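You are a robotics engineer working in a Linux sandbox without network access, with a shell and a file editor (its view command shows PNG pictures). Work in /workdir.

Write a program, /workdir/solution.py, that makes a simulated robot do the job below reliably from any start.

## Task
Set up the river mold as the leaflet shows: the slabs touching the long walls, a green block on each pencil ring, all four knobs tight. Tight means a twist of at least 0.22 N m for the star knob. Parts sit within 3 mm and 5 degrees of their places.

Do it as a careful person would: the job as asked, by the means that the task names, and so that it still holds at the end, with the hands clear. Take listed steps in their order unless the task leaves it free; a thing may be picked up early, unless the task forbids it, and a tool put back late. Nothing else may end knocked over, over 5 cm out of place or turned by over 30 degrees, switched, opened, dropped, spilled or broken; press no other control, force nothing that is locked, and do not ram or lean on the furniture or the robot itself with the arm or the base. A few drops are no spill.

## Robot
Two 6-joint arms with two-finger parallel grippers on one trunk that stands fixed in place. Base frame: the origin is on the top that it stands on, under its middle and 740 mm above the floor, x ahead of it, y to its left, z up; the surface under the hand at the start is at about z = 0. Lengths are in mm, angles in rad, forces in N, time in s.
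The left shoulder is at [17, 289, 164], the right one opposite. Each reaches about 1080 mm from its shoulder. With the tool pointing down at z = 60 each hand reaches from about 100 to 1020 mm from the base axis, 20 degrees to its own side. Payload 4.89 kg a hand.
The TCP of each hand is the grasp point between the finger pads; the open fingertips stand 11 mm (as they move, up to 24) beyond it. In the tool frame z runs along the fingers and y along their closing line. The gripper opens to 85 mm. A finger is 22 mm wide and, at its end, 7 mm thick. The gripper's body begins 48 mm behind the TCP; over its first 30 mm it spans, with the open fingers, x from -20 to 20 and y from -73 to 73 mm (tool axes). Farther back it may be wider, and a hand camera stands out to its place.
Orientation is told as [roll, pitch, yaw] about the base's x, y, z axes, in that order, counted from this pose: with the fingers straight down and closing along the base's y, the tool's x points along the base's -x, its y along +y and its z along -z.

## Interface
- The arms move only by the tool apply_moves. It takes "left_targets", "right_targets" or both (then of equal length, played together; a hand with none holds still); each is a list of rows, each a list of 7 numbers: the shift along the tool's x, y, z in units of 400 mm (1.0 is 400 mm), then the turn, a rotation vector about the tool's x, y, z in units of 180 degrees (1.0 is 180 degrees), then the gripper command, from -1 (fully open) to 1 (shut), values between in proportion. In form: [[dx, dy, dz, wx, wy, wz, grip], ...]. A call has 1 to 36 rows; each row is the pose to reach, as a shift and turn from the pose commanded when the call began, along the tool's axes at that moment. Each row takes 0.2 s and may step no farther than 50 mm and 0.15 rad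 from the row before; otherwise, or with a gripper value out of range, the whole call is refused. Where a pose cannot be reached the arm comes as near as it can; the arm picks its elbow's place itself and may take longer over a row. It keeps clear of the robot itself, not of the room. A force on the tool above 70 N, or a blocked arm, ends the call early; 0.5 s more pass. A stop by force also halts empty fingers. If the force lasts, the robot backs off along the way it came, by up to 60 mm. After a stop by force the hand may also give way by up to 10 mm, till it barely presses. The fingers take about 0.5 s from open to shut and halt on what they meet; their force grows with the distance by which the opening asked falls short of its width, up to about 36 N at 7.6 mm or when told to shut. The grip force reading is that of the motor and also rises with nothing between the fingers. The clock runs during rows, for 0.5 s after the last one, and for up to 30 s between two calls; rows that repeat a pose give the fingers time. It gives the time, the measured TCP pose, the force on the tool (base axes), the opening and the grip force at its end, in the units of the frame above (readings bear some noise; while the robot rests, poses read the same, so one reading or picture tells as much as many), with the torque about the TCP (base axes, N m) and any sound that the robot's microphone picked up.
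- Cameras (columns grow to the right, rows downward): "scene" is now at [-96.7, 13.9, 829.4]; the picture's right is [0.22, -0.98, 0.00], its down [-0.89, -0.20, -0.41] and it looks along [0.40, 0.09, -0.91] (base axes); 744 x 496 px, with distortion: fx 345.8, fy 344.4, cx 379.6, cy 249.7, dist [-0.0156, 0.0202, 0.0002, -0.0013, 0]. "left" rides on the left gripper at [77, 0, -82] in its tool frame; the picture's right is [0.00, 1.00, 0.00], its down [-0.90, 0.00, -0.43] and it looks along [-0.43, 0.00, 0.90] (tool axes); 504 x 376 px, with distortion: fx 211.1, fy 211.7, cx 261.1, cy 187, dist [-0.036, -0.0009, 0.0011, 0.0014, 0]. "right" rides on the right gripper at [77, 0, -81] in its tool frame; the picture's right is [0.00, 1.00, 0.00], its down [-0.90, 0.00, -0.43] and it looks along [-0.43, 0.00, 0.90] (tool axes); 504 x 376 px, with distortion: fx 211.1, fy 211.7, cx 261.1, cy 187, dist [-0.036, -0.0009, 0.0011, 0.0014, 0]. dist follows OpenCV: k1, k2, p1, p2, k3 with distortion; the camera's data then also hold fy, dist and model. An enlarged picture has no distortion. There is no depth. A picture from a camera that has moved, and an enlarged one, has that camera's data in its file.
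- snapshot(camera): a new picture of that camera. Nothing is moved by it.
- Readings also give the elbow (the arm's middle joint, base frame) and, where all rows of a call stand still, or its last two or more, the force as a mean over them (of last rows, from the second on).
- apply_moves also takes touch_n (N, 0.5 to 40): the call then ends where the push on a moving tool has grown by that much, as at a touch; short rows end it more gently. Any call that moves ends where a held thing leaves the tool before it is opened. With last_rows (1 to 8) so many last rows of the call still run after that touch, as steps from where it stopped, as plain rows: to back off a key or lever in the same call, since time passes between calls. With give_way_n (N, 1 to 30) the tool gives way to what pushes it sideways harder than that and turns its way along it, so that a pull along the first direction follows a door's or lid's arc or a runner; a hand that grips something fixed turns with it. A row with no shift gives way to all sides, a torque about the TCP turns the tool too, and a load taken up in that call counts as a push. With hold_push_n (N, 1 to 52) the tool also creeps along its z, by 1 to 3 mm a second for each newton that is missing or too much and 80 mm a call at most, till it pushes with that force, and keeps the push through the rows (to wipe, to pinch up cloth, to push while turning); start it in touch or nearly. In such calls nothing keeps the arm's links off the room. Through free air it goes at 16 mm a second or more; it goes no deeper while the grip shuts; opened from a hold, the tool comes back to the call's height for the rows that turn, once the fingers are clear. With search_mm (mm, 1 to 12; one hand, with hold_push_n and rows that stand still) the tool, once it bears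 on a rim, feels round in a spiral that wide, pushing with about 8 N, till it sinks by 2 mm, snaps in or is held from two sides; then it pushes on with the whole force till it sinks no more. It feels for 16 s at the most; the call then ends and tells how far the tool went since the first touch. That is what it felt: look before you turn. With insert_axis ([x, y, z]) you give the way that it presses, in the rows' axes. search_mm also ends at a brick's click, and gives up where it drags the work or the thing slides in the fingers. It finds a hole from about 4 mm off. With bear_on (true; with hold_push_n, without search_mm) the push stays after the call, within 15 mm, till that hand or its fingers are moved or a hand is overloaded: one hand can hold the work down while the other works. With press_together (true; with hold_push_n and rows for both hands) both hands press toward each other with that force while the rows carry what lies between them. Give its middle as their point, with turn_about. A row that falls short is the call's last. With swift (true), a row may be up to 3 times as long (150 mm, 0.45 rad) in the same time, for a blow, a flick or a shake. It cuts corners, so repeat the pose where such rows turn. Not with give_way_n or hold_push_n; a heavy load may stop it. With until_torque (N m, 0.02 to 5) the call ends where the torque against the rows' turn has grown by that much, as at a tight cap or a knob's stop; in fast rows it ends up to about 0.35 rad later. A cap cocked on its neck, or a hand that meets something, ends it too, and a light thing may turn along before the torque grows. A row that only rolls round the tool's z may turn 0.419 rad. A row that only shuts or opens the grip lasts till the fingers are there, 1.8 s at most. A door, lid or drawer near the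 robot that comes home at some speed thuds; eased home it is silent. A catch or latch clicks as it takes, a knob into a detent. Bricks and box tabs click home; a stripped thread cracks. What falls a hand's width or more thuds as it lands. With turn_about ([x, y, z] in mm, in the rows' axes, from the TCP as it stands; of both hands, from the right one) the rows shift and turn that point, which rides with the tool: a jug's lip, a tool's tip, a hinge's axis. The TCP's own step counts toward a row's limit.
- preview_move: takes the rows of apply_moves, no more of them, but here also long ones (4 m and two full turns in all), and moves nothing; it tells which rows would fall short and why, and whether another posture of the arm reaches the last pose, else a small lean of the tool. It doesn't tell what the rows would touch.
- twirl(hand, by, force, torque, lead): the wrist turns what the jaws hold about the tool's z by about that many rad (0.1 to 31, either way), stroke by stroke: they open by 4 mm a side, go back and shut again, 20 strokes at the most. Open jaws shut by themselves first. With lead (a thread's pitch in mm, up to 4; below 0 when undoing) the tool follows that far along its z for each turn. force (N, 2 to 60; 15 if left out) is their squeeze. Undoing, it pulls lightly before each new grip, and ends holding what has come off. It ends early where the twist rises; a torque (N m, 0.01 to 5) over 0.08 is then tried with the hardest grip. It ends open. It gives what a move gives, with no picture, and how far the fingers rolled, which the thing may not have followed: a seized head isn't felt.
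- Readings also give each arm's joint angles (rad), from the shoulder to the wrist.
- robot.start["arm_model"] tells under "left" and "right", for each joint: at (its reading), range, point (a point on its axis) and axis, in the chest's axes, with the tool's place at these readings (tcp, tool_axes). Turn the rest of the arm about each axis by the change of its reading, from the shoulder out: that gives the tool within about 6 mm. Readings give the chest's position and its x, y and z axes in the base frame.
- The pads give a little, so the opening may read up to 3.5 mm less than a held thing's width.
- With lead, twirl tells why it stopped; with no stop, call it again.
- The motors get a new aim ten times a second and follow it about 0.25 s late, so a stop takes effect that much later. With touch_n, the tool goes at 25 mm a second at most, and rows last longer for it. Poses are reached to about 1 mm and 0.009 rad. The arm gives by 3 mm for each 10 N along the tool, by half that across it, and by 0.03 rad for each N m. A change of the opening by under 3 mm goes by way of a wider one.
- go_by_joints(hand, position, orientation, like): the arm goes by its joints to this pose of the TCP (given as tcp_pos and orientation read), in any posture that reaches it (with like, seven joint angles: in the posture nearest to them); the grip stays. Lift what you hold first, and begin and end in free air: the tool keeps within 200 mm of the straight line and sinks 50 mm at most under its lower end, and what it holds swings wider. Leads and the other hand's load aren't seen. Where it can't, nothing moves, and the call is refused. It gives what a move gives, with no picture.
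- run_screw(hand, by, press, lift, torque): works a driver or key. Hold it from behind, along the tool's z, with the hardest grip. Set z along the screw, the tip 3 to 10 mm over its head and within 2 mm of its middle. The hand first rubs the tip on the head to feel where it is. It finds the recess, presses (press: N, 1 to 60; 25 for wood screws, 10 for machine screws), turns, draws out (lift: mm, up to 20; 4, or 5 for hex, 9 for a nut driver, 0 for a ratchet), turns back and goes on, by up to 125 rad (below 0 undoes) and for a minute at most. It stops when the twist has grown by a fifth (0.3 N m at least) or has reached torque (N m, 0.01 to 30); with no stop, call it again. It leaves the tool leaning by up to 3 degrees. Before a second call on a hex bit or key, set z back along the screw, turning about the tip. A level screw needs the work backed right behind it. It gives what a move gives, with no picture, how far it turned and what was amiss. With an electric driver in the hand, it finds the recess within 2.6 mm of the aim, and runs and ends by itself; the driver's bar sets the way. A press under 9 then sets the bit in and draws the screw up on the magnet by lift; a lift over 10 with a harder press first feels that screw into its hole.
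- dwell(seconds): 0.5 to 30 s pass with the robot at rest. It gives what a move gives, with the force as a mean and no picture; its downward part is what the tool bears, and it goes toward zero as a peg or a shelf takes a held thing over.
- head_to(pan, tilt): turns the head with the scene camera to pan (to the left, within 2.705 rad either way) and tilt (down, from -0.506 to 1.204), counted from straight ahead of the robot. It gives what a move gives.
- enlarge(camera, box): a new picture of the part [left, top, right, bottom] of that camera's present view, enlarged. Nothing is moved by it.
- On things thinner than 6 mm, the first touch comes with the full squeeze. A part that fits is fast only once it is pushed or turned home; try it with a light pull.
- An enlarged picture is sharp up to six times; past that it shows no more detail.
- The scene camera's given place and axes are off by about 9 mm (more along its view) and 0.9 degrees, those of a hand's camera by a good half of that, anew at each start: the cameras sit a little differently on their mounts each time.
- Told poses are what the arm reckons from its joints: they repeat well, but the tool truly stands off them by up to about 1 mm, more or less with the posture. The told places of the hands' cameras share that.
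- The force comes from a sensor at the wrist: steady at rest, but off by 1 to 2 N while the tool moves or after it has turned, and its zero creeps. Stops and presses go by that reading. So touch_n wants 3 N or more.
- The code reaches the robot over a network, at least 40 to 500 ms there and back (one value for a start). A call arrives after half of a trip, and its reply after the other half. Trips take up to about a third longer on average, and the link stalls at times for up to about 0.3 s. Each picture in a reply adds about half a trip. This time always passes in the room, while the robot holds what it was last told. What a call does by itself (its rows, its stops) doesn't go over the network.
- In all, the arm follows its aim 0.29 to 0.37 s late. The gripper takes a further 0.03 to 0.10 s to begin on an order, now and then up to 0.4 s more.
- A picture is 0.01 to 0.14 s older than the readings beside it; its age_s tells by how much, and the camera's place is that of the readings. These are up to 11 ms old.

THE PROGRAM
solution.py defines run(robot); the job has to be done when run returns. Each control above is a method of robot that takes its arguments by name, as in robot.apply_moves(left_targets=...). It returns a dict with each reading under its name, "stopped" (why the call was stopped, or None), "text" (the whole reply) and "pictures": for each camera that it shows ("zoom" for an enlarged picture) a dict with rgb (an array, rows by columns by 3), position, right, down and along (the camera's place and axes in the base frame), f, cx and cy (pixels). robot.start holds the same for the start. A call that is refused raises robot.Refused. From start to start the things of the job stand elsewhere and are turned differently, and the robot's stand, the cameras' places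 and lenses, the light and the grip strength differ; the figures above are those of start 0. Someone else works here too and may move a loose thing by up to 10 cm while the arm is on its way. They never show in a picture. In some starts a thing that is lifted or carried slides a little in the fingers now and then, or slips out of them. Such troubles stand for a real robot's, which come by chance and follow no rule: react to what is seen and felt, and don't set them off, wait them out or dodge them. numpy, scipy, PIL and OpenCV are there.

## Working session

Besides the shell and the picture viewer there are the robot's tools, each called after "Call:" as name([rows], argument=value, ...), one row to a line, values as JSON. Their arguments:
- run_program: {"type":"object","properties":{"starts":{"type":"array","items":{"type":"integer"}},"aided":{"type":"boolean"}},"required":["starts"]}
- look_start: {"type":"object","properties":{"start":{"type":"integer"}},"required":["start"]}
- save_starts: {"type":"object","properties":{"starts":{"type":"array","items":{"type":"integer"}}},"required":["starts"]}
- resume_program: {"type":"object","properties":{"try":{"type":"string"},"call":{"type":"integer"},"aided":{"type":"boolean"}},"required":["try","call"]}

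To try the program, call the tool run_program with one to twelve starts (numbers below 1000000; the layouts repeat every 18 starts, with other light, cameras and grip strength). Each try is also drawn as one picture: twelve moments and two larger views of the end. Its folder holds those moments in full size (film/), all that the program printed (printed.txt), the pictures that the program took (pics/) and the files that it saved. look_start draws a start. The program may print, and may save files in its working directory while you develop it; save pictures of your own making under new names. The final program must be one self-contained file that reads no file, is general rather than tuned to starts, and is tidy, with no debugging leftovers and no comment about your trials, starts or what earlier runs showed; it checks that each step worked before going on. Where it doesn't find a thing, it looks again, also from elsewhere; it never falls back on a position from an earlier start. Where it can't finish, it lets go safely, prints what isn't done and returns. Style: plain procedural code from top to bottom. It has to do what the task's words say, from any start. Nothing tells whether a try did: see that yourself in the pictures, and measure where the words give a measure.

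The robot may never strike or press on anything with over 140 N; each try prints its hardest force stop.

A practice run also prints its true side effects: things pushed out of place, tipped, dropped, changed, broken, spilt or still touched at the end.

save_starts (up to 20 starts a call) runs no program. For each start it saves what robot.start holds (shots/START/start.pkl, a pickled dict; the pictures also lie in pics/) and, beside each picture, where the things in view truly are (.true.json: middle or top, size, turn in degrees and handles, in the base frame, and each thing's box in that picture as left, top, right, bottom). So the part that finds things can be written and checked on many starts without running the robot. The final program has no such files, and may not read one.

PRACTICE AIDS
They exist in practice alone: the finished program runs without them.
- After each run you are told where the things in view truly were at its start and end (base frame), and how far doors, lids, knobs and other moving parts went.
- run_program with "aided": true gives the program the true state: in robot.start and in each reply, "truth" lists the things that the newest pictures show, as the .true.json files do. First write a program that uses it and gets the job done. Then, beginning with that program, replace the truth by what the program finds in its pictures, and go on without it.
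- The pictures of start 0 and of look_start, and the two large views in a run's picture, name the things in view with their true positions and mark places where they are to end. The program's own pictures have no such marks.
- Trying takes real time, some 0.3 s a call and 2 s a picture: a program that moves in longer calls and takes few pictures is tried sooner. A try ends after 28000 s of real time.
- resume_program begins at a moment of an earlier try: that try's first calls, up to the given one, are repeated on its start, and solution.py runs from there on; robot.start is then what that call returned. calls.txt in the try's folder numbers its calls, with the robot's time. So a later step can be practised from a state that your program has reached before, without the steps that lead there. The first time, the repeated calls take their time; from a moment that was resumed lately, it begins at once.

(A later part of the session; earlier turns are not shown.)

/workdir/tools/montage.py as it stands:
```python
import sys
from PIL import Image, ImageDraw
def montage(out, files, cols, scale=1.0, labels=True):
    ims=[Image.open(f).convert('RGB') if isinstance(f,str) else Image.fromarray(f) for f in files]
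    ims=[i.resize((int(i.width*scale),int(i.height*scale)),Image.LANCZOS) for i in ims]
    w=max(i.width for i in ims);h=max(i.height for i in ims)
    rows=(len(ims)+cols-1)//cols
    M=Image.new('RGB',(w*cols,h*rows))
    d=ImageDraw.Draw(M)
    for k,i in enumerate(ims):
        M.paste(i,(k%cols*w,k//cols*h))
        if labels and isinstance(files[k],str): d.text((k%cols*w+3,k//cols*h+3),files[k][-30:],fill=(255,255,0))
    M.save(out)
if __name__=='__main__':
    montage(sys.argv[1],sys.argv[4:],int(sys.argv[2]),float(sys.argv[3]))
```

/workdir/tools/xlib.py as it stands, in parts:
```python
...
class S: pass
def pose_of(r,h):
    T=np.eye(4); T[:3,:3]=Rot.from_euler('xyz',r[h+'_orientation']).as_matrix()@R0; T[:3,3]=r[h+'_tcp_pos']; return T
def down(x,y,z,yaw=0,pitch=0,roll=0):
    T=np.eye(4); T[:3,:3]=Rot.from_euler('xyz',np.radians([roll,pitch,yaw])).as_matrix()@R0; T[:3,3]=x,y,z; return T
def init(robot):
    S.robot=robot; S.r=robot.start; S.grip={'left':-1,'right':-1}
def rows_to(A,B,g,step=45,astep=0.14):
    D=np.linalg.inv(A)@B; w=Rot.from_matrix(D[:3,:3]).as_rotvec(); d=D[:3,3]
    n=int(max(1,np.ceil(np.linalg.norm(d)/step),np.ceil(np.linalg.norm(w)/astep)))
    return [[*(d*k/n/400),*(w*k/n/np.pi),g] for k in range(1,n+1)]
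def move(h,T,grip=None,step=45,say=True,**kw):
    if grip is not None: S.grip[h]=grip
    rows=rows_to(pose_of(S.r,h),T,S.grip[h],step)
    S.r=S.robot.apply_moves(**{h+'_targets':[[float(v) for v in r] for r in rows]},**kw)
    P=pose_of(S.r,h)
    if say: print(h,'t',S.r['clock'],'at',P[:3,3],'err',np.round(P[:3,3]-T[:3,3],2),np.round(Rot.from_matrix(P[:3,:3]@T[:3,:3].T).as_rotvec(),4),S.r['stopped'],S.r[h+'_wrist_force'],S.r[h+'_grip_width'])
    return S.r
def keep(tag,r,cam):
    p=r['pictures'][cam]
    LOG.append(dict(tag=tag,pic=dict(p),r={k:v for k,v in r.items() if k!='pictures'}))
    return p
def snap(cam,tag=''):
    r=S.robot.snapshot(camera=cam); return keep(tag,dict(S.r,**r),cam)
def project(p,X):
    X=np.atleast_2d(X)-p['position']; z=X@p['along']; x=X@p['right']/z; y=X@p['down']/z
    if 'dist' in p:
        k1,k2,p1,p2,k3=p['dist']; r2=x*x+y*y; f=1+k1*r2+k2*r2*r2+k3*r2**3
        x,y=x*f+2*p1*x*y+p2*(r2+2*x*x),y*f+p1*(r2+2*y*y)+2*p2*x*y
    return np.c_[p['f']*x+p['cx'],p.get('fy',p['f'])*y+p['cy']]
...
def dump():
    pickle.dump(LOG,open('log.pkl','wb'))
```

View /workdir/tmp/m1.png

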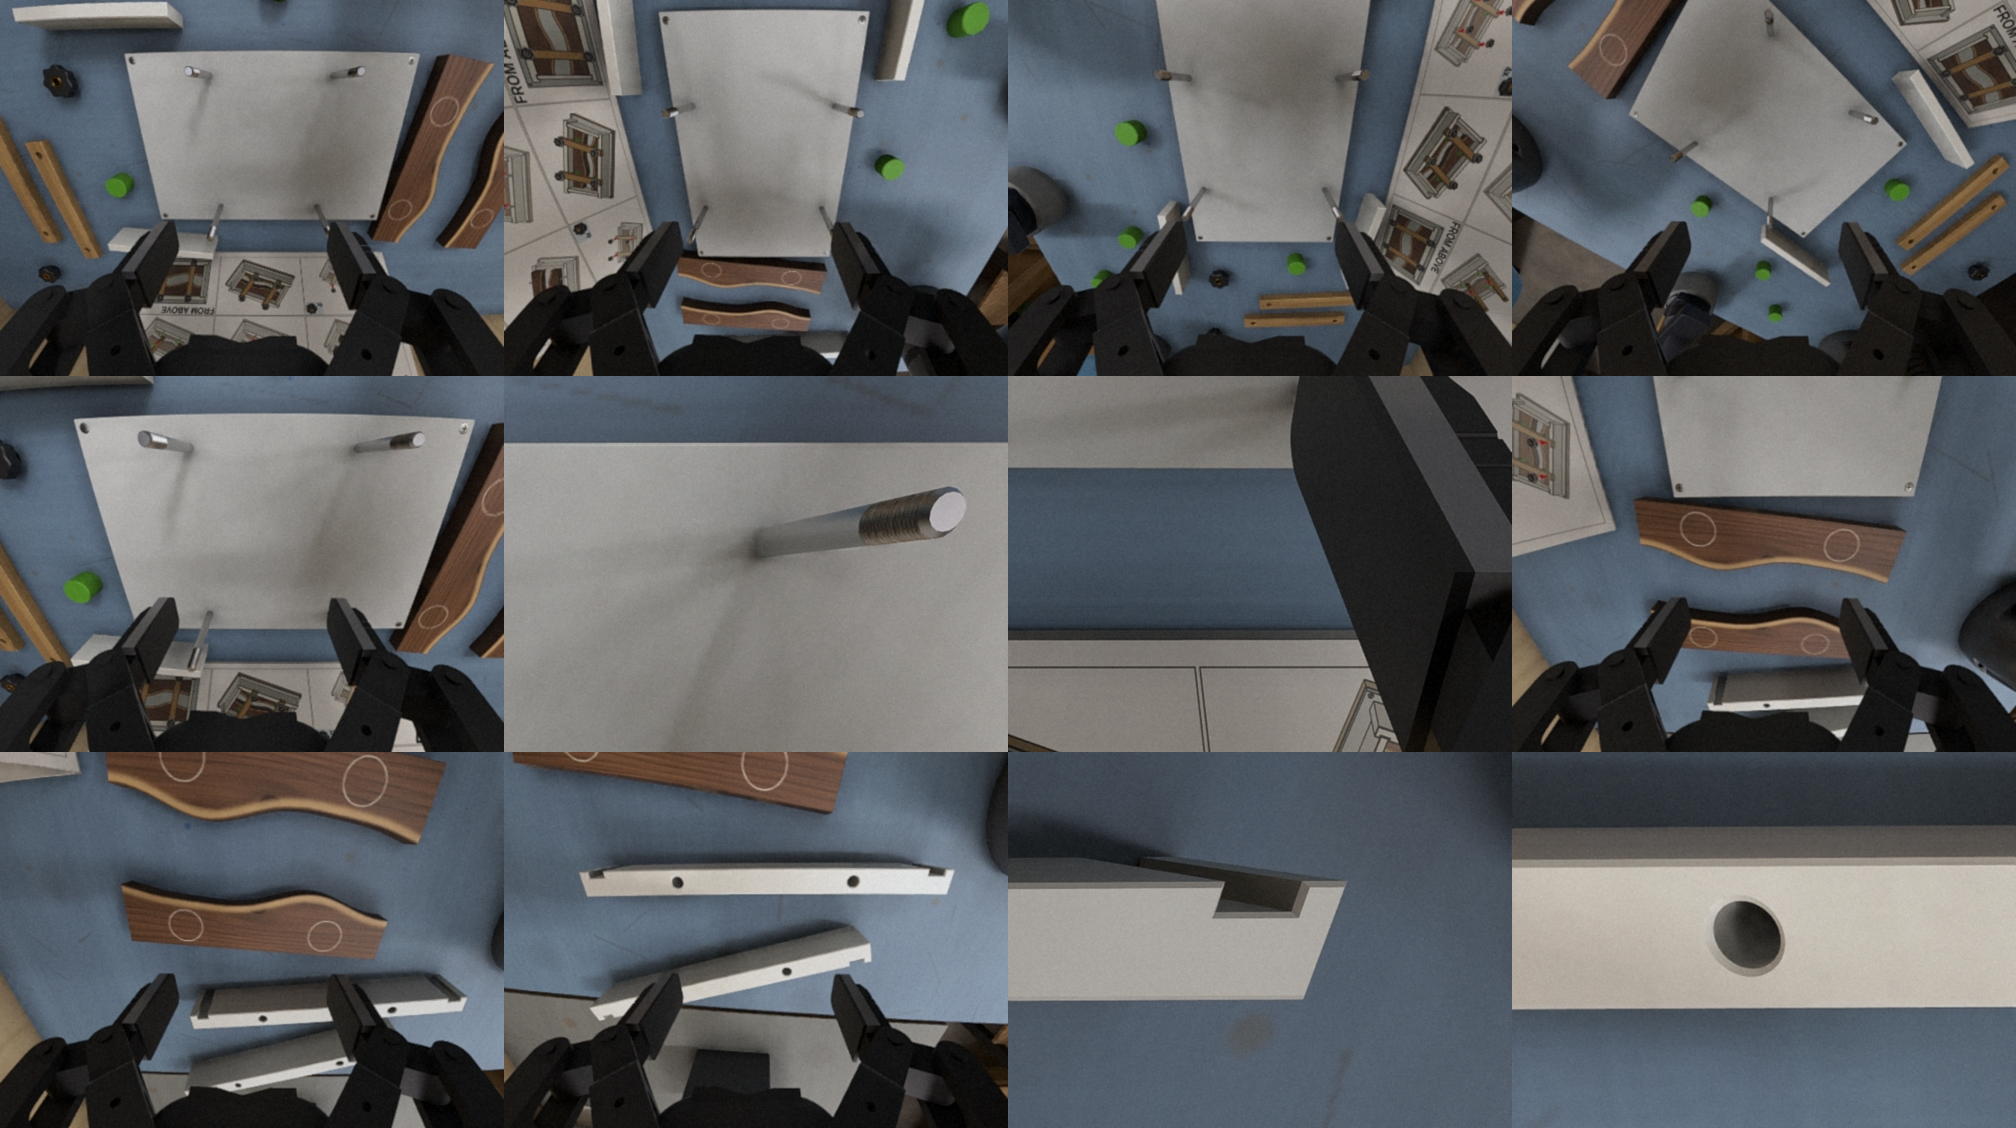

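View /workdir/tmp/m2.png

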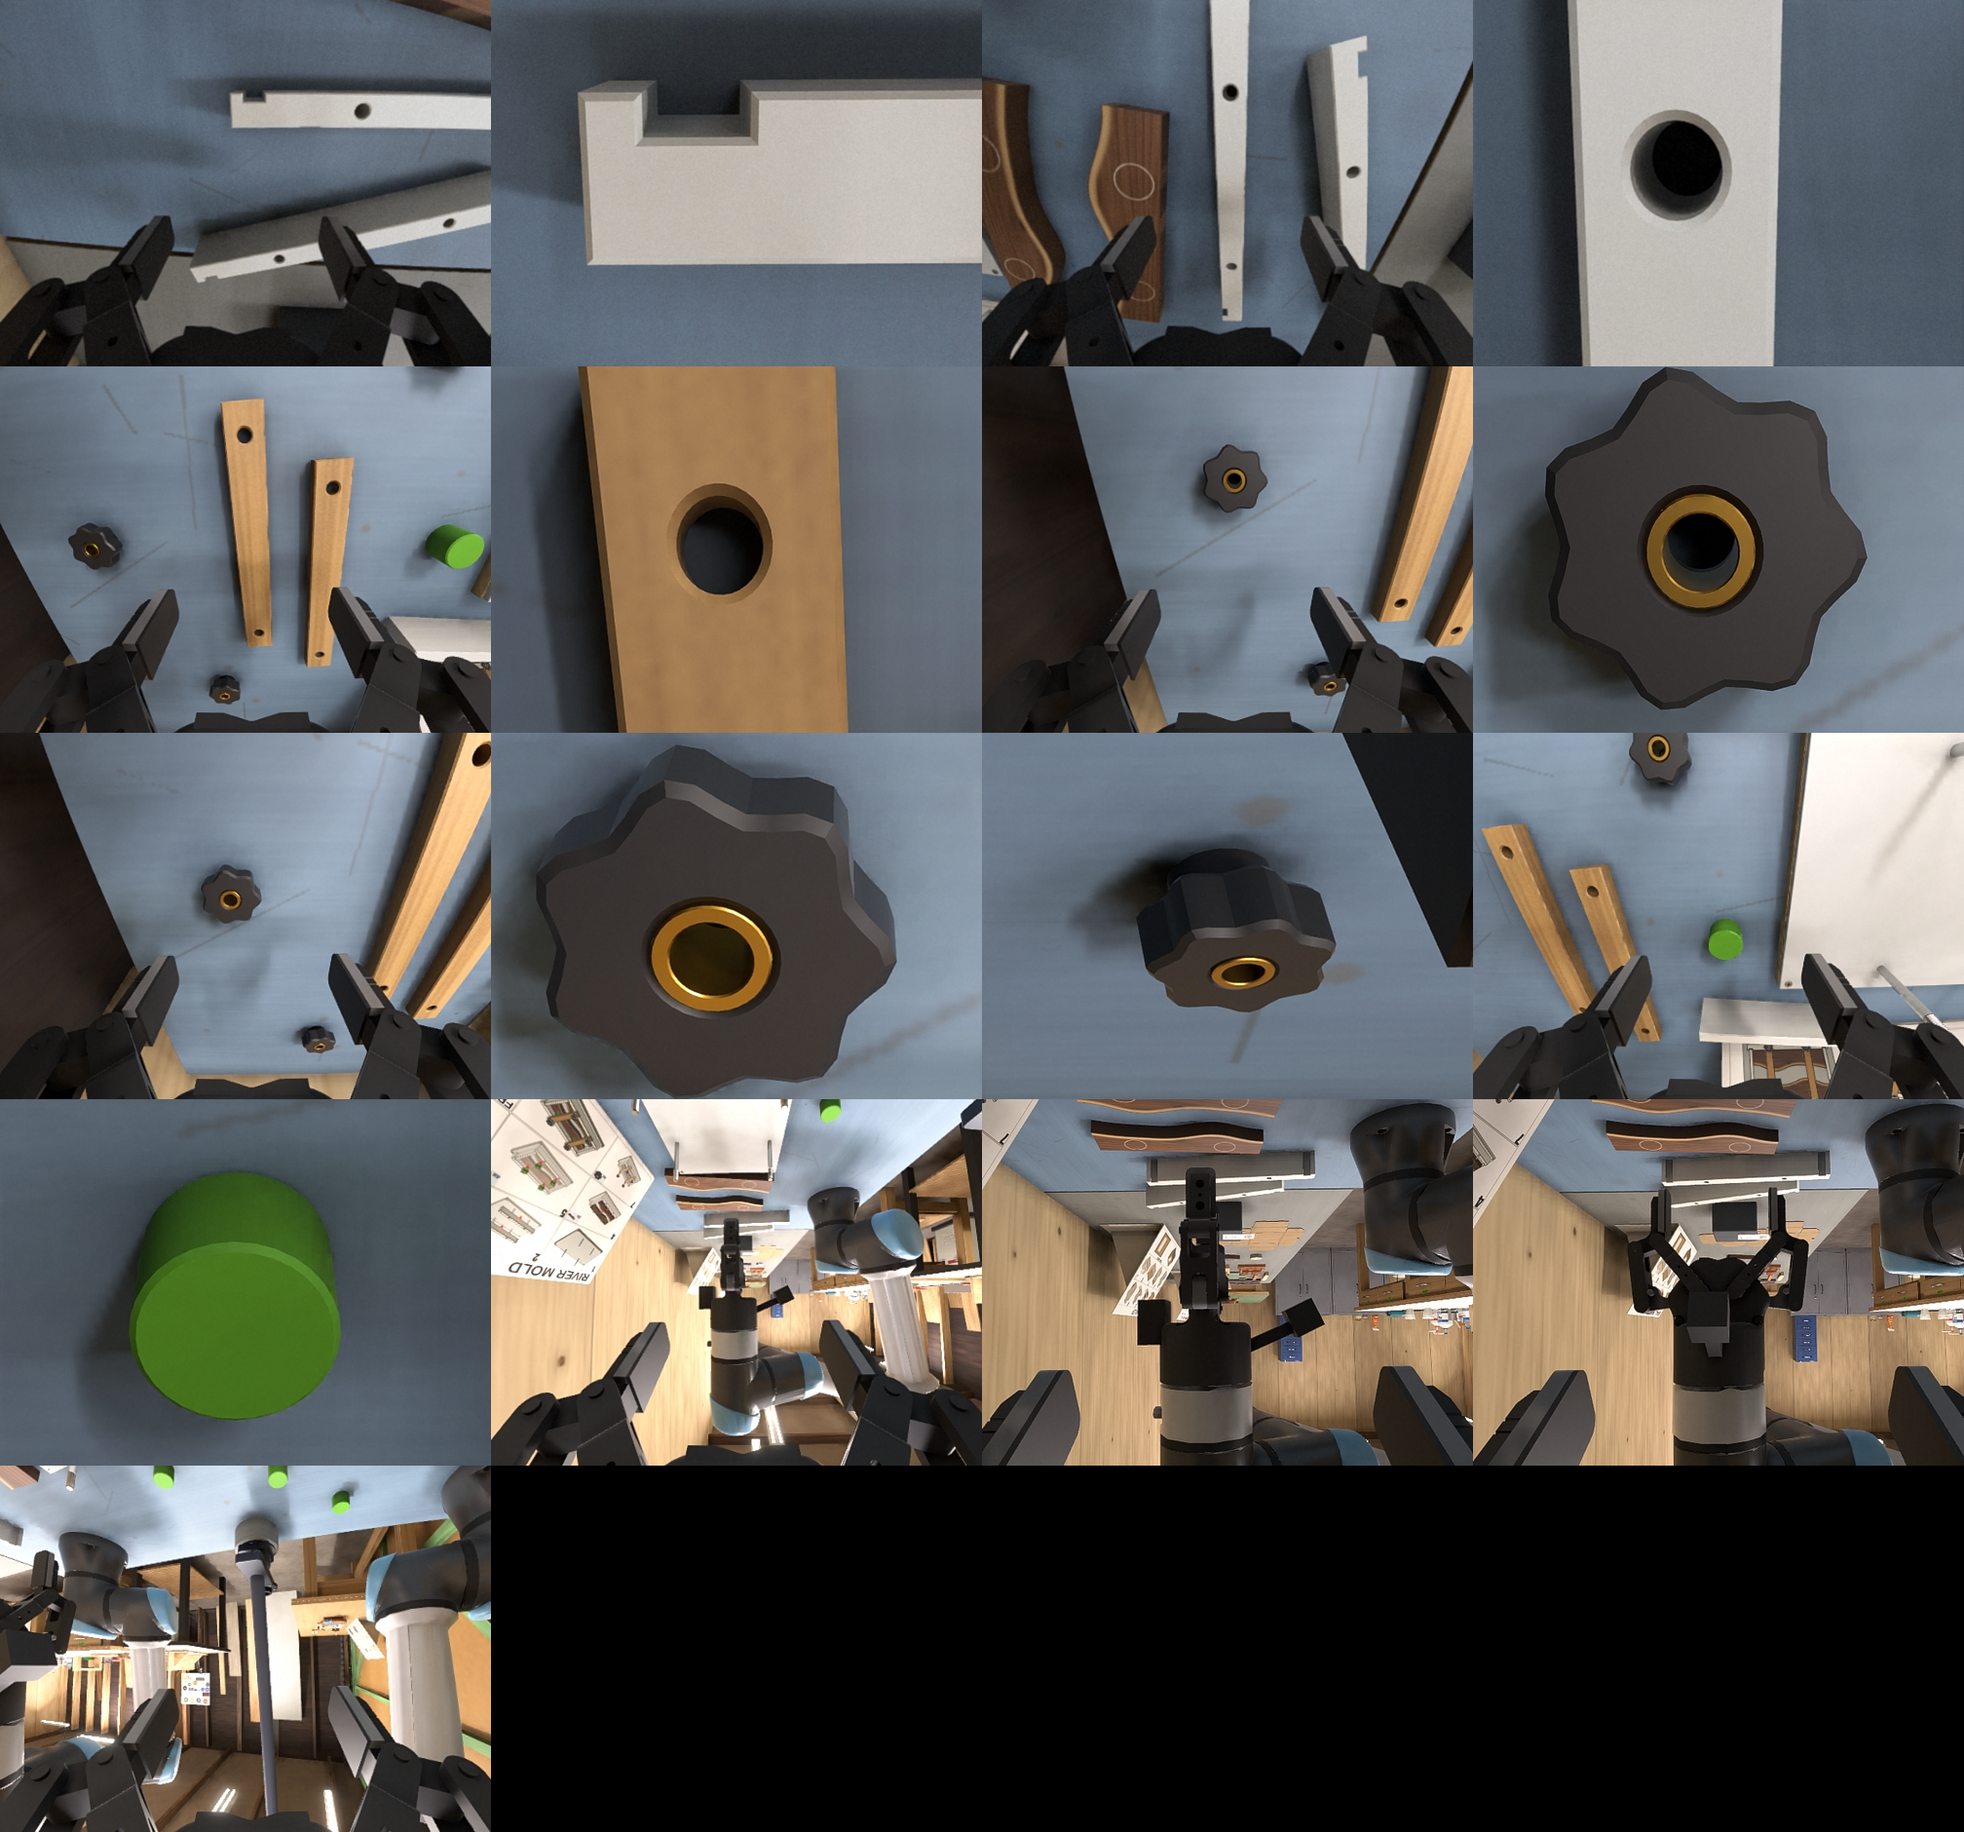

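```bash
cd /workdir; cat tools/xlib.py - > solution.py <<'E'
def run(robot):
    init(robot)
    try:
        move('left',down(400,350,330))
        move('right',down(400,-50,200))
        for pan,tilt in [(-1.2,0.9),(-1.4,0.2),(-2.4,0.5),(0,0.3),(1.4,0.5),(2.6,0.5)]:
            S.r=robot.head_to(pan=pan,tilt=tilt); print(S.r['pictures'].keys())
            snap('scene')
        for x in (350,550):
            move('right',down(x,-150,330,-90,-45)); snap('right')
        move('right',down(400,-250,400,-90,-0)); snap('right')
        move('right',down(400,-100,200,0,0));
        for T in [down(250,-431,12),down(61,-292,12),down(217,-450,12),down(21,-224,12),down(89,-32,12),down(111,11,12,170),down(176,-272,12)]:
            r=robot.preview_move(right_targets=[[float(v) for v in r] for r in rows_to(pose_of(S.r,'right'),T,-1)]); print(r)
    finally:
        dump()
E
cat > tools/ortho0.py <<'E'
import pickle,numpy as np,sys,cv2
sys.path.insert(0,'tools')
from xlib import *
from montage import montage
ims=[]
for s in range(18):
    p=pickle.load(open(f'shots/{s}/start.pkl','rb'))['pictures']['scene']
    xs=np.arange(900,-300,-4.);ys=np.arange(900,-900,-4.)
    X,Y=np.meshgrid(xs,ys,indexing='ij')
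    uv=project(p,np.c_[X.ravel(),Y.ravel(),0*X.ravel()]).reshape(*X.shape,2).astype('f4')
    im=cv2.remap(p['rgb'],uv[...,0],uv[...,1],cv2.INTER_LINEAR)
    for y in (-500,-600,700): im[::3,int((900-y)/4)]=255,0,0
    for x in (700,-100): im[int((900-x)/4),::3]=255,0,0
    cv2.putText(im,str(s),(5,20),0,0.7,(255,255,0),2)
    ims.append(im)
montage('tmp/m1.png',ims,4)
E
python3 tools/ortho0.py
```

```text
(no output)
```

Call:
run_program(starts=[0], aided=true)

```text
start 0: the program ran to its end; ended at 33 s after 28 calls; force stops 0; side effects: none; picture: runs/004_start0/film.png
truly, at the start (base frame, mm): walnut slab middle [390.0, 302.0, 10.0], turned 173.0 degrees; long wall middle [327.0, 514.0, 22.0], turned 5.0 degrees; short wall middle [519.0, -74.0, 22.0], turned -5.0 degrees; clamp bar middle [428.0, -290.0, 7.0], turned -87.0 degrees; walnut slab middle [404.0, 417.0, 10.0], turned -5.0 degrees; long wall middle [365.0, 621.0, 22.0], turned -160.0 degrees; short wall middle [225.0, -88.0, 22.0], turned 178.0 degrees; clamp bar middle [461.0, -228.0, 7.0], turned 94.0 degrees; hold-down block middle [196.0, 98.0, 12.0], turned 43.0 degrees; hold-down block middle [61.0, -174.0, 12.0], turned -98.0 degrees; hold-down block middle [147.0, -72.0, 12.0], turned 17.0 degrees; hold-down block middle [422.0, -126.0, 12.0], turned -45.0 degrees; star knob middle [419.0, -416.0, 10.0], turned -16.0 degrees; star knob middle [254.0, -344.0, 10.0], turned 71.0 degrees; star knob middle [609.0, -326.0, 10.0], turned 14.0 degrees; star knob middle [285.0, -165.0, 10.0], turned 122.0 degrees
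truly, at the end (base frame, mm): walnut slab middle [390.0, 302.0, 10.0], turned 173.0 degrees; short wall middle [519.0, -74.0, 22.0], turned -5.0 degrees; clamp bar middle [428.0, -290.0, 7.0], turned -87.0 degrees; walnut slab middle [404.0, 417.0, 10.0], turned -5.0 degrees; short wall middle [225.0, -88.0, 22.0], turned 178.0 degrees; clamp bar middle [461.0, -228.0, 7.0], turned 94.0 degrees; hold-down block middle [422.0, -126.0, 12.0], turned -45.0 degrees; star knob middle [419.0, -416.0, 10.0], turned -16.0 degrees; star knob middle [254.0, -344.0, 10.0], turned 71.0 degrees; star knob middle [609.0, -326.0, 10.0], turned 14.0 degrees; star knob middle [285.0, -165.0, 10.0], turned 122.0 degrees; leaflet middle [650.0, 78.0, 133.0], turned -90.0 degrees
z': [0.0, 265.0]}], 'pictures': {}}
{'stopped': None, 'text': "right hand would fall short: row 7, 8 (row 7: the arm would meet the robot's body; short by 16.0 mm and 0.0 rad; no clear posture reaches the last pose from here; it does with the tool turned by [-0.192, 0.192, 0.0] rad about the base axes)", 'right hand would fall short': "row 7, 8 (row 7: the arm would meet the robot's body; short by 16.0 mm and 0.0 rad; no clear posture reaches the last pose from here; it does with the tool turned by [-0.192, 0.192, 0.0] rad about the base axes)", 'truth': [{'name': 'walnut slab', 'centre': [390.0, 302.0, 10.0], 'size': [258.0, 63.0, 20.0], 'yaw': 173.0, 'tilt': 0, 'foot_top_z': [0.0, 20.0]}, {'name': 'short wall', 'centre': [519.0, -74.0, 22.0], 'size': [12.0, 159.0, 44.0], 'yaw': -5.0, 'tilt': 0, 'foot_top_z': [0.0, 44.0]}, {'name': 'clamp bar', 'centre': [428.0, -290.0, 7.0], 'size': [26.0, 208.0, 14.0], 'yaw': -87.0, 'tilt': 0, 'foot_top_z': [0.0, 14.0]}, {'name': 'walnut slab', 'centre': [404.0, 417.0, 10.0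], 'size': [258.0, 63.0, 20.0], 'yaw': -5.0, 'tilt': 0, 'foot_top_z': [0.0, 20.0]}, {'name': 'short wall', 'centre': [225.0, -88.0, 22.0], 'size': [12.0, 159.0, 44.0], 'yaw': 178.0, 'tilt': 0, 'foot_top_z': [0.0, 44.0]}, {'name': 'clamp bar', 'centre': [461.0, -228.0, 7.0], 'size': [26.0, 208.0, 14.0], 'yaw': 94.0, 'tilt': 0, 'foot_top_z': [0.0, 14.0]}, {'name': 'hold-down block', 'centre': [61.0, -174.0, 12.0], 'size': [30.0, 30.0, 24.0], 'yaw': -98.0, 'tilt': 0, 'foot_top_z': [0.0, 24.0]}, {'name': 'hold-down block', 'centre': [147.0, -72.0, 12.0], 'size': [30.0, 30.0, 24.0], 'yaw': 17.0, 'tilt': 0, 'foot_top_z': [0.0, 24.0]}, {'name': 'hold-down block', 'centre': [422.0, -126.0, 12.0], 'size': [30.0, 30.0, 24.0], 'yaw': -45.0, 'tilt': 0, 'foot_top_z': [0.0, 24.0]}, {'name': 'star knob', 'centre': [419.0, -416.0, 10.0], 'size': [37.0, 37.0, 19.0], 'yaw': -16.0, 'tilt': 0, 'foot_top_z': [0.0, 19.0]}, {'name': 'star knob', 'centre': [254.0, -344.0, 10.0], 'size': [37.0, 37.0, 19.0], 'yaw': 71.0, 'tilt': 0, 'foot_top_z': [0.0, 19.0]}, {'name': 'star knob', 'centre': [609.0, -326.0, 10.0], 'size': [37.0, 37.0, 19.0], 'yaw': 14.0, 'tilt': 0, 'foot_top_z': [0.0, 19.0]}, {'name': 'star knob', 'centre': [285.0, -165.0, 10.0], 'size': [37.0, 37.0, 19.0], 'yaw': 122.0, 'tilt': 0, 'foot_top_z': [0.0, 19.0]}, {'name': 'leaflet', 'centre': [650.0, 78.0, 133.0], 'size': [420.0, 193.0, 265.0], 'yaw': -90.0, 'tilt': 0, 'foot_top_z': [0.0, 265.0]}], 'pictures': {}}
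```

View /workdir/tmp/m1.png

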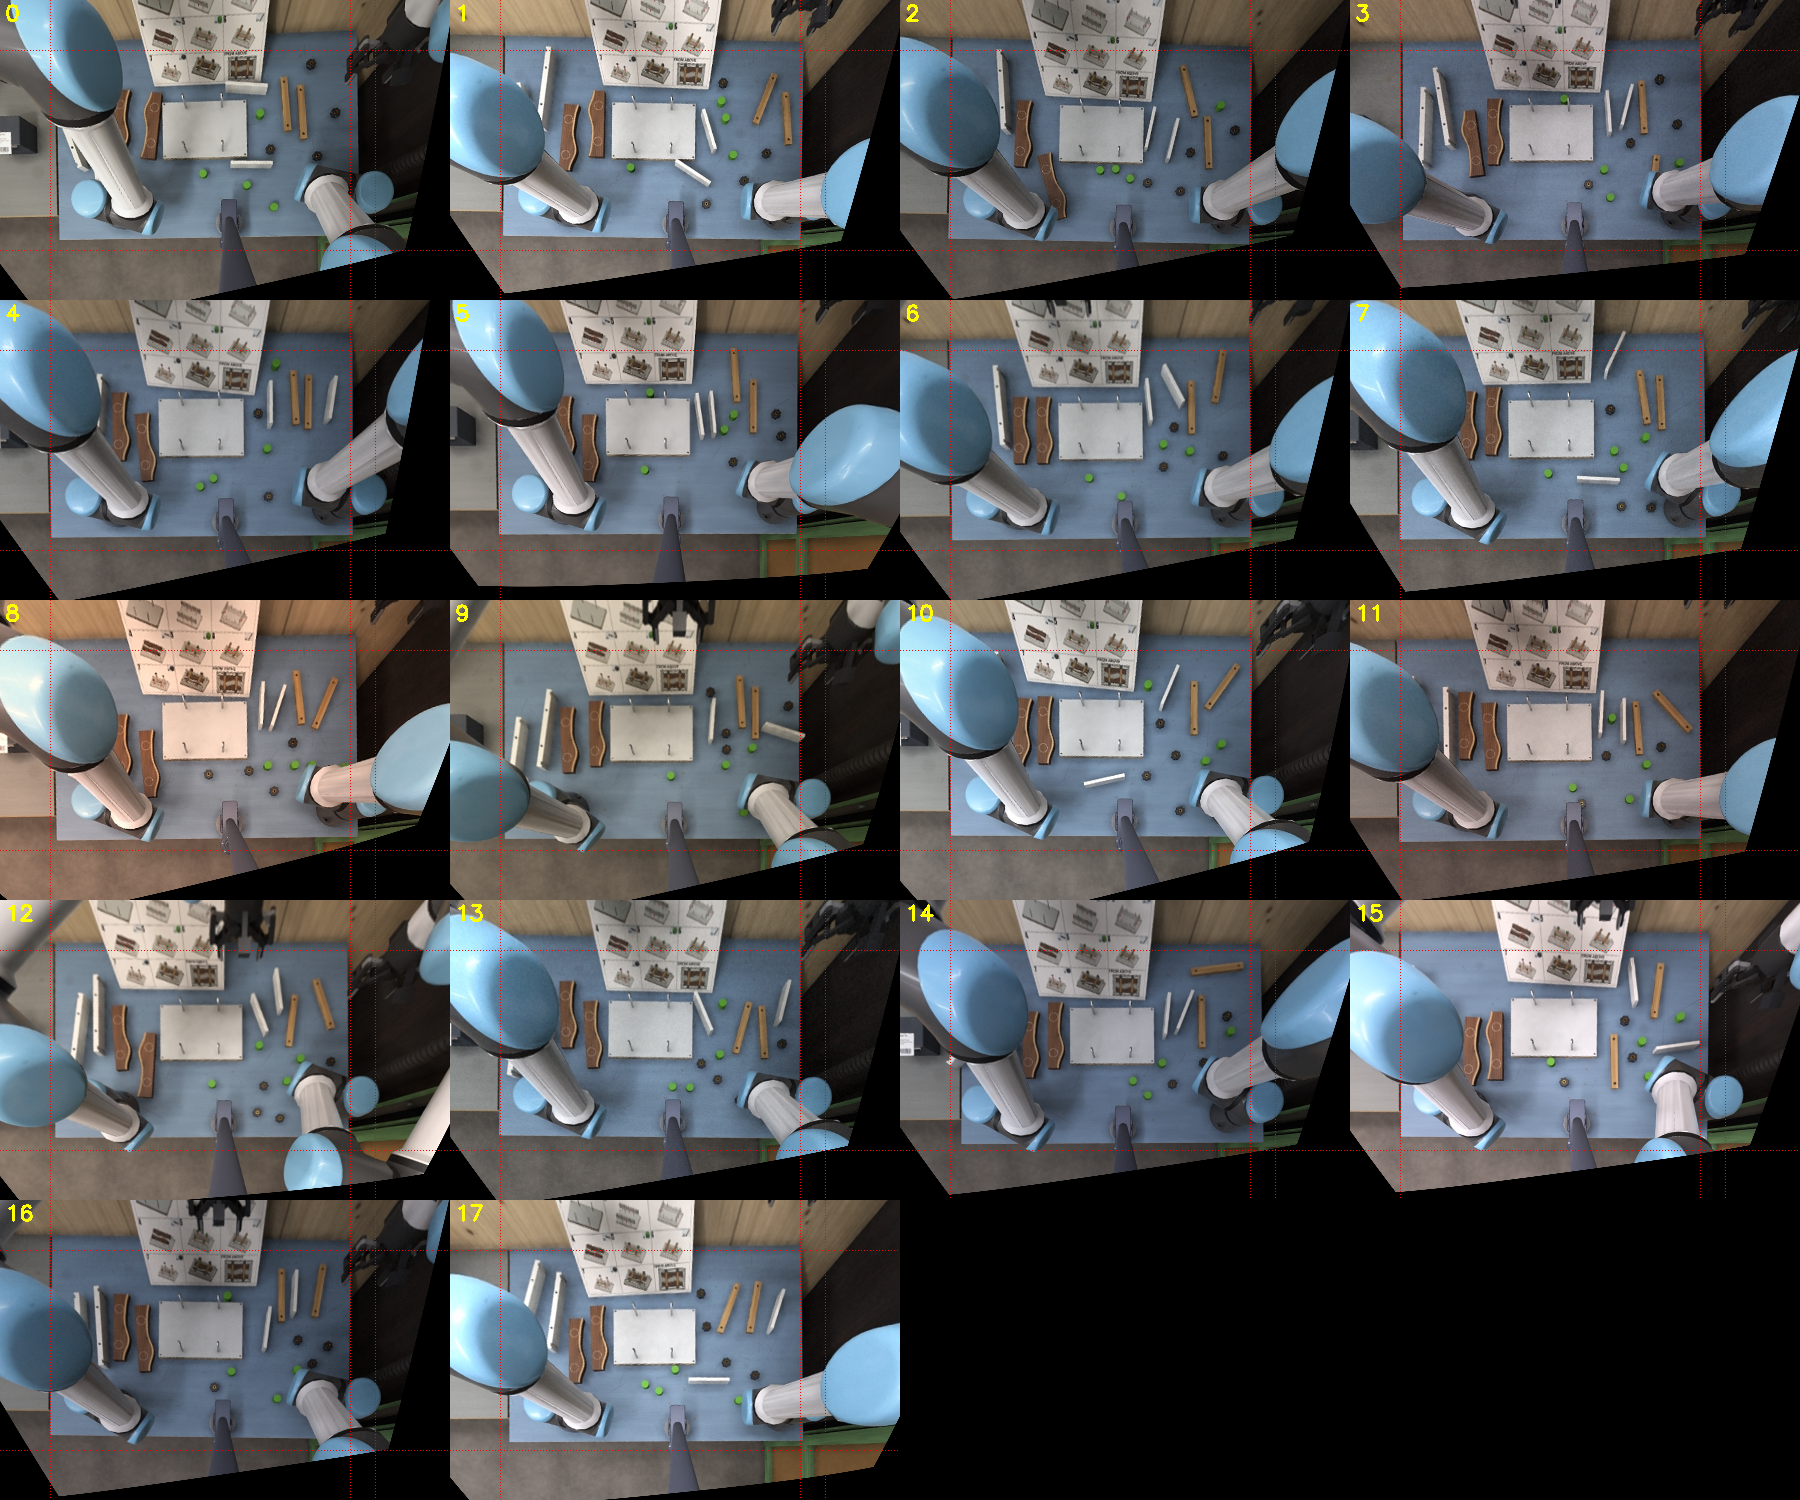

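```bash
cd /workdir; grep -o "'text': [^}]*', 'right\|'text': \"[^\"]*\"\|'text': '[^']*'" runs/004_start0/printed.txt | cut -c1-400; python3 - <<'E'
import pickle,sys
sys.path.insert(0,'tools')
from montage import montage
L=pickle.load(open('runs/004_start0/log.pkl','rb'))
import numpy as np
g=lambda a:(255*(a/255.)**0.55).astype('u1')
montage('tmp/m1.png',[g(l['pic']['rgb']) for l in L],3,0.85)
E
```

```text
'text': "right hand would fall short: row 9, 10 (row 9: the arm would meet the robot's body; short by 43.0 mm and 0.0 rad; another posture of the arm reaches the last pose)"
'text': "right hand would fall short: row 7, 8, 9, 10 (row 7: the arm would meet the robot's body; short by 14.0 mm and 0.0 rad; no clear posture reaches the last pose from here)"
'text': "right hand would fall short: row 8, 9, 10 (row 8: the arm would meet the robot's body; short by 47.0 mm and 0.0 rad; no clear posture reaches the last pose from here; it does with the tool turned by [0.0, 0.524, 0.0] rad about the base axes)"
'text': "right hand would fall short: row 8, 9, 10 (row 8: the arm would meet the robot's body; short by 7.0 mm and 0.0 rad; another posture of the arm reaches the last pose)"
'text': "right hand would fall short: row 9 (row 9: the arm would meet the robot's body; short by 13.0 mm and 0.0 rad; no clear posture reaches the last pose from here; it does with the tool turned by [0.0, 0.262, 0.0] rad about the base axes)"
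'text': 'every row is in reach'
'text': "right hand would fall short: row 7, 8 (row 7: the arm would meet the robot's body; short by 16.0 mm and 0.0 rad; no clear posture reaches the last pose from here; it does with the tool turned by [-0.192, 0.192, 0.0] rad about the base axes)"
```

View /workdir/tmp/m1.png

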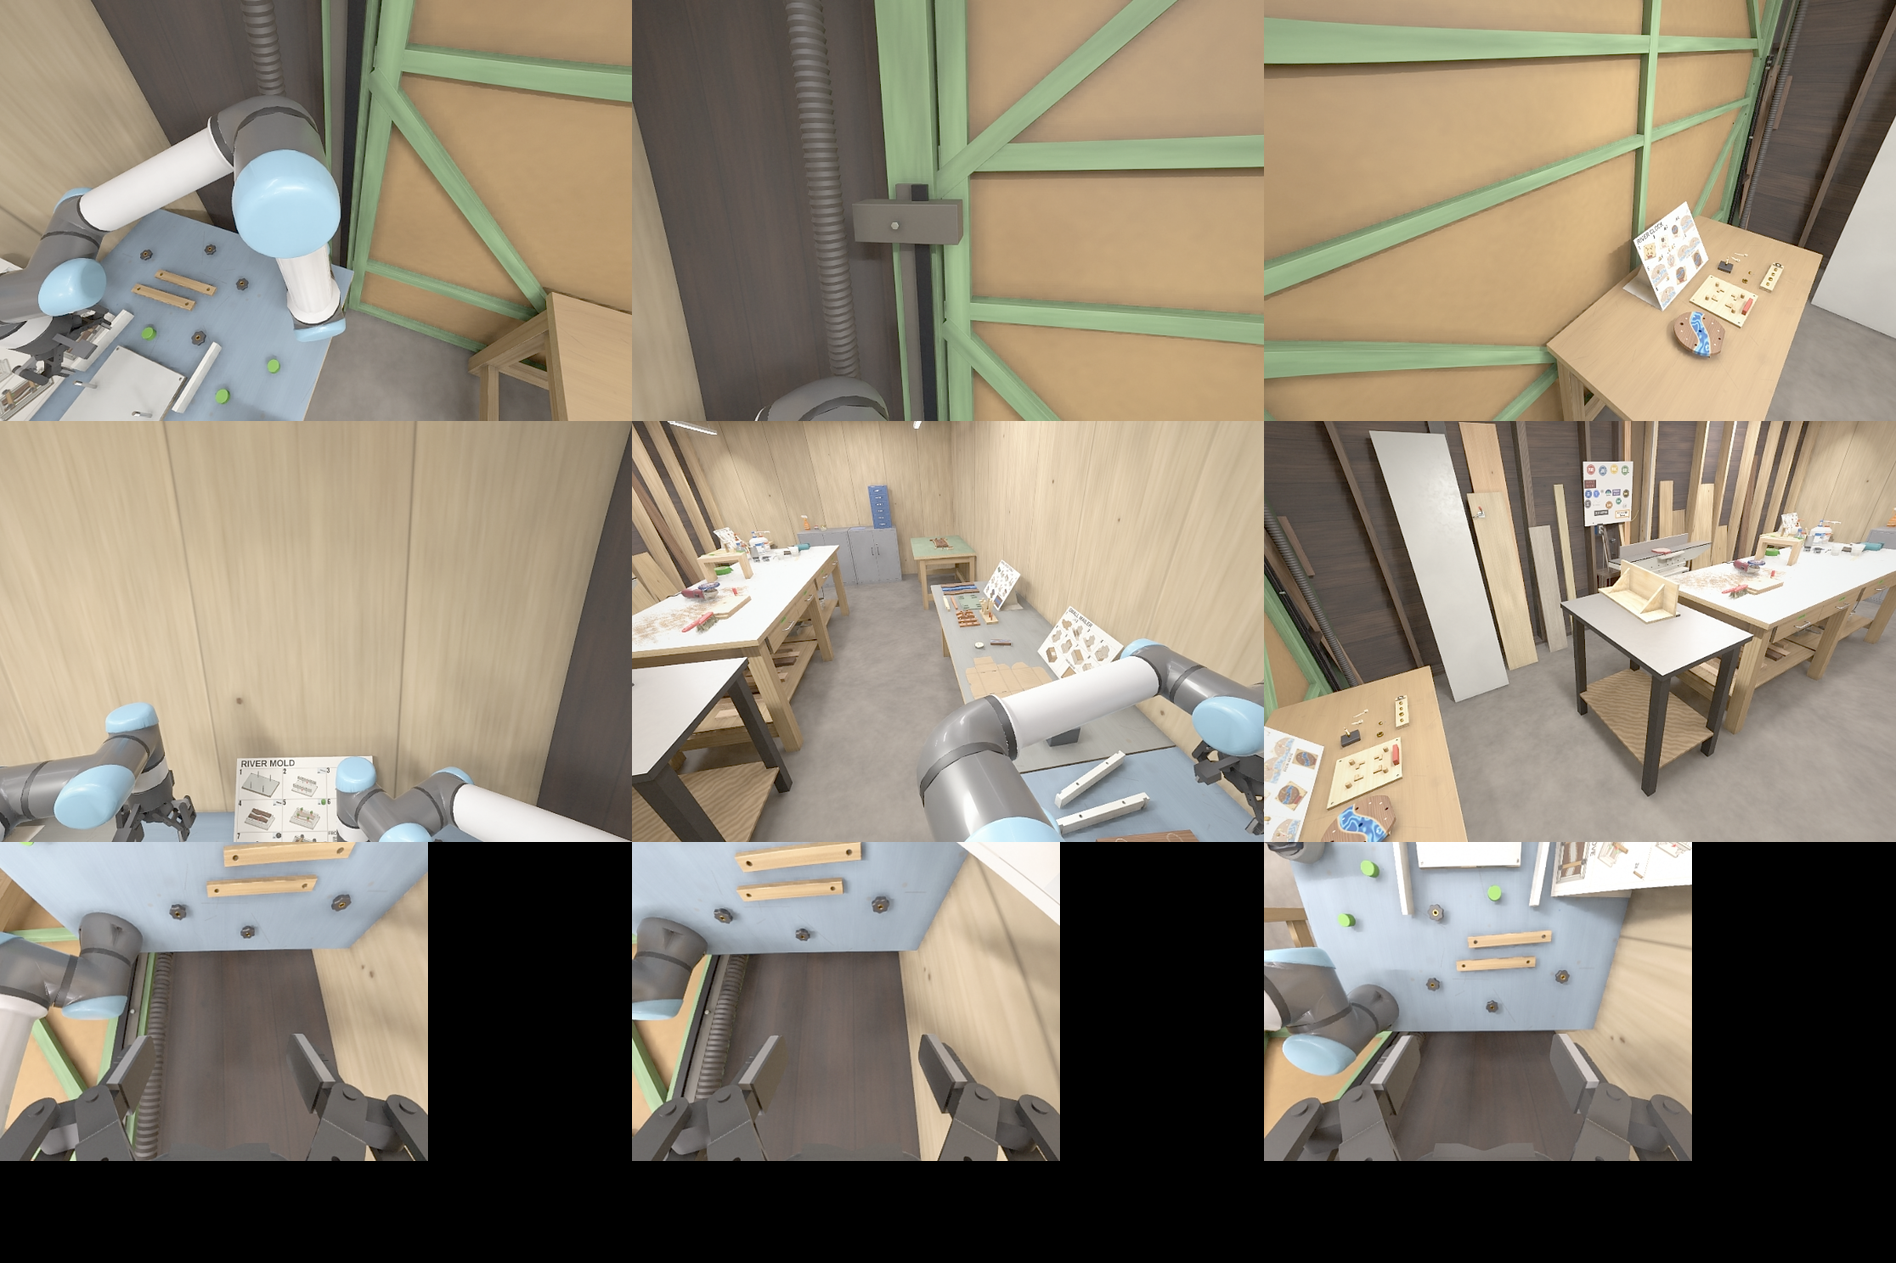

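```bash
cd /workdir; cat > tmp/tri.py <<'E'
import pickle,sys,numpy as np,cv2
sys.path.insert(0,'tools')
from xlib import *
np.set_printoptions(suppress=True,precision=1)
def ray(p,u,v):
    K=np.array([[p['f'],0,p['cx']],[0,p.get('fy',p['f']),p['cy']],[0,0,1]])
    x,y=cv2.undistortPoints(np.array([[[u,v]]],float),K,np.array(p.get('dist',[0]*5),float))[0,0]
    d=x*p['right']+y*p['down']+p['along']; return p['position'],d/np.linalg.norm(d)
def tri(rs,flat=False):
    A=0;b=0
    for o,d in rs:
        if flat: o=o[:2]; d=d[:2]/np.linalg.norm(d[:2])
        M=np.eye(len(d))-np.outer(d,d); A=A+M; b=b+M@o
    return np.linalg.solve(A,b)
def hit(p,u,v,z):
    o,d=ray(p,u,v); return o+d*(z-o[2])/d[2]
if __name__=='__main__':
    L=[l['pic'] for l in pickle.load(open('runs/004_start0/log.pkl','rb'))]
    s=1/0.85
    print('spring',tri([ray(L[1],(826-632)*s,200*s),ray(L[6],155*s,(1020-842)*s),ray(L[7],(722-632)*s,(1020-842)*s)],True))
    print('spring',tri([ray(L[0],264*s,50*s),ray(L[6],147*s,(1130-842)*s),ray(L[7],(711-632)*s,(1075-842)*s)],True))
    print('corner',tri([ray(L[0],130*s,100*s),ray(L[6],320*s,(1000-842)*s),ray(L[7],(905-632)*s,(1020-842)*s)],True))
    print('frame',tri([ray(L[1],(887-632)*s,180*s),ray(L[6],148*s,(1000-842)*s),ray(L[7],(718-632)*s,(1000-842)*s)],True))
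    print('edge',hit(L[8],(1500-1264)*s,(1030-842)*s,0),hit(L[8],(1593-1264)*s,(1029-842)*s,0))
    for u in (853,963): 
        o,d=ray(L[1],(u-632)*s,205*s); print([o+d*(y-o[1])/d[1] for y in (-550,-600,-650)])
    m=pickle.load(open('shots/0/start.pkl','rb'))['arm_model']['right']
    def fk(m,q):
        T=np.eye(4);P=[]
        for a,pt,ax,qq in zip(m['at'],m['point'],m['axis'],q):
            P.append((T@[*pt,1])[:3])
            R=Rot.from_rotvec(np.array(ax)*(qq-a)).as_matrix(); D=np.eye(4); D[:3,:3]=R; D[:3,3]=pt-R@pt; T=T@D
        P.append((T@[*m['tcp'],1])[:3]); return np.array(P)+[0,0,164]
    print(fk(m,[-0.347, -0.068, 0.0, 2.513, 2.578, 1.52, -0.36]))
    print(fk(m,[-0.319, 0.068, 0.0, 2.321, 2.388, 1.569, -0.321]))
    for s in range(18):
        d=pickle.load(open(f'shots/{s}/start.pkl','rb'));print(s,d['arm_model']['right']['point'][0],d['arm_model']['right']['point'][4],d['right_orientation'],d['left_orientation'])
E
python3 tmp/tri.py; cat runs/003_start0/calls.txt | sed -n 48,54p
```

```text
spring [ 154.3 -548.4]
spring [ 162.7 -546.7]
corner [ 716.3 -640.6]
frame [  78.8 -621.1]
edge [ 446.7 -509.1    0. ] [ 750.5 -505.4    0. ]
[array([ 107.7, -550. ,  831. ]), array([ 135.7, -600. ,  821.4]), array([ 163.6, -650. ,  811.7])]
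[array([ -77.4, -550. ,  836.7]), array([ -70.2, -600. ,  827.7]), array([ -63. , -650. ,  818.7])]
[[  60.  -420.   164. ]
 [ 106.9 -290.2  164. ]
 [ 106.9 -290.2  164. ]
 [  35.3 -403.6  588. ]
 [ 271.7 -489.2  287.3]
 [ 314.9 -369.6  287.3]
 [ 422.3 -403.2  201.6]
 [ 442.4 -402.7   61. ]]
[[  60.  -420.   164. ]
 [ 103.3 -288.9  164. ]
 [ 103.3 -288.9  164. ]
 [  89.6 -422.4  588. ]
 [ 344.  -506.5  301.8]
 [ 383.8 -385.8  301.8]
 [ 478.8 -417.   201.7]
 [ 478.7 -416.7   59.7]]
0 [60.0, -420.0, 0.0] [194.8, -446.9, 376.4] [0.0, 0.0, 0.002] [0.0, 0.0, 0.0]
1 [60.0, -420.0, 0.0] [377.7, -417.2, 381.0] [0.0, 0.0, 0.0] [0.0, 0.002, 0.002]
2 [60.0, -420.0, 0.0] [458.2, -425.3, 424.9] [-0.002, 0.0, 0.002] [0.0, 0.0, 0.0]
3 [60.0, -420.0, 0.0] [367.9, -479.7, 356.4] [-0.003, 0.0, 0.002] [0.0, 0.0, -0.002]
4 [60.0, -420.0, 0.0] [461.6, -489.9, 383.2] [-0.001, -0.002, 0.0] [0.0, 0.0, 0.0]
5 [60.0, -420.0, 0.0] [331.4, -504.5, 402.1] [0.0, -0.002, 0.001] [0.0, 0.0, 0.0]
6 [60.0, -420.0, 0.0] [385.5, -487.9, 362.2] [-0.005, 0.0, 0.0] [0.0, 0.0, 0.002]
7 [60.0, -420.0, 0.0] [322.2, -548.0, 366.2] [-0.002, -0.002, 0.0] [0.0, 0.0, 0.002]
8 [60.0, -420.0, 0.0] [346.3, -495.8, 390.1] [-0.002, 0.0, 0.002] [0.0, 0.002, 0.002]
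9 [60.0, -420.0, 0.0] [212.6, -442.2, 406.3] [0.0, 0.0, 0.0] [0.0, 0.0, 0.002]
10 [60.0, -420.0, 0.0] [214.0, -441.7, 455.0] [0.0, -0.002, 0.002] [0.0, 0.0, 0.002]
11 [60.0, -420.0, 0.0] [364.2, -427.9, 438.3] [0.0, 0.0, 0.0] [0.0, 0.0, 0.0]
12 [60.0, -420.0, 0.0] [157.2, -451.3, 400.7] [0.002, 0.002, 0.002] [0.0, 0.0, 0.0]
13 [60.0, -420.0, 0.0] [216.1, -440.9, 454.5] [0.0, -0.004, 0.002] [0.0, 0.0, 0.0]
14 [60.0, -420.0, 0.0] [333.8, -584.8, 460.2] [0.0, 0.0, 0.0] [0.0, 0.002, 0.0]
15 [60.0, -420.0, 0.0] [141.0, -451.0, 379.5] [0.0, 0.002, 0.003] [0.0, 0.0, 0.0]
16 [60.0, -420.0, 0.0] [199.6, -445.7, 401.0] [0.0, 0.0, 0.0] [0.0, 0.002, 0.001]
17 [60.0, -420.0, 0.0] [400.6, -396.5, 448.5] [0.0, -0.002, 0.0] [0.0, 0.0, 0.0]
48 54.8 s snapshot
49 55.1 s enlarge
50 57.9 s apply_moves
51 58.1 s snapshot
52 58.4 s enlarge
53 58.7 s enlarge
54 61.2 s apply_moves
```

```bash
cd /workdir; cat > tmp/tri2.py <<'E'
import sys; sys.path.insert(0,'tmp')
from tri import *
from montage import montage
L=[l['pic'] for l in pickle.load(open('runs/004_start0/log.pkl','rb'))]
s=1/0.85
def plane(p,a,b):
    o,d=ray(p,*a);_,e=ray(p,*b);n=np.cross(d,e);n/=np.linalg.norm(n);return n,n@o
P=[plane(L[1],((807-632)*s,5*s),((843-632)*s,370*s)),plane(L[0],(258*s,3*s),(270*s,95*s)),plane(L[6],(162*s,(960-842)*s),(146*s,(1150-842)*s)),plane(L[7],((735-632)*s,(960-842)*s),((711-632)*s,(1075-842)*s))]
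for z in (-200,0,200,400,600,800,1000):
    A=np.array([n[:2] for n,d in P]);b=np.array([d-n[2]*z for n,d in P]);x=np.linalg.lstsq(A,b,rcond=None)[0];print(z,x,A@x-b)
g=lambda a:(255*(a/255.)**0.45).astype('u1')
montage('tmp/m1.png',[g(L[6]['rgb'][100:376,50:300]),g(L[7]['rgb'][100:376,0:250]),g(L[0]['rgb'][0:276,250:500])],3,2.5)
E
python3 tmp/tri2.py
```

```text
-200 [ 153.3 -532.5] [ 16.  -17.   -2.5   1.4]
0 [ 155.8 -538.5] [ 13.2 -14.   -2.2   1.3]
200 [ 158.2 -544.5] [ 10.3 -11.1  -1.9   1.2]
400 [ 160.7 -550.5] [ 7.5 -8.1 -1.6  1.1]
600 [ 163.2 -556.4] [ 4.6 -5.1 -1.3  0.9]
800 [ 165.7 -562.4] [ 1.8 -2.1 -1.   0.8]
1000 [ 168.2 -568.4] [-1.   0.8 -0.7  0.7]
```

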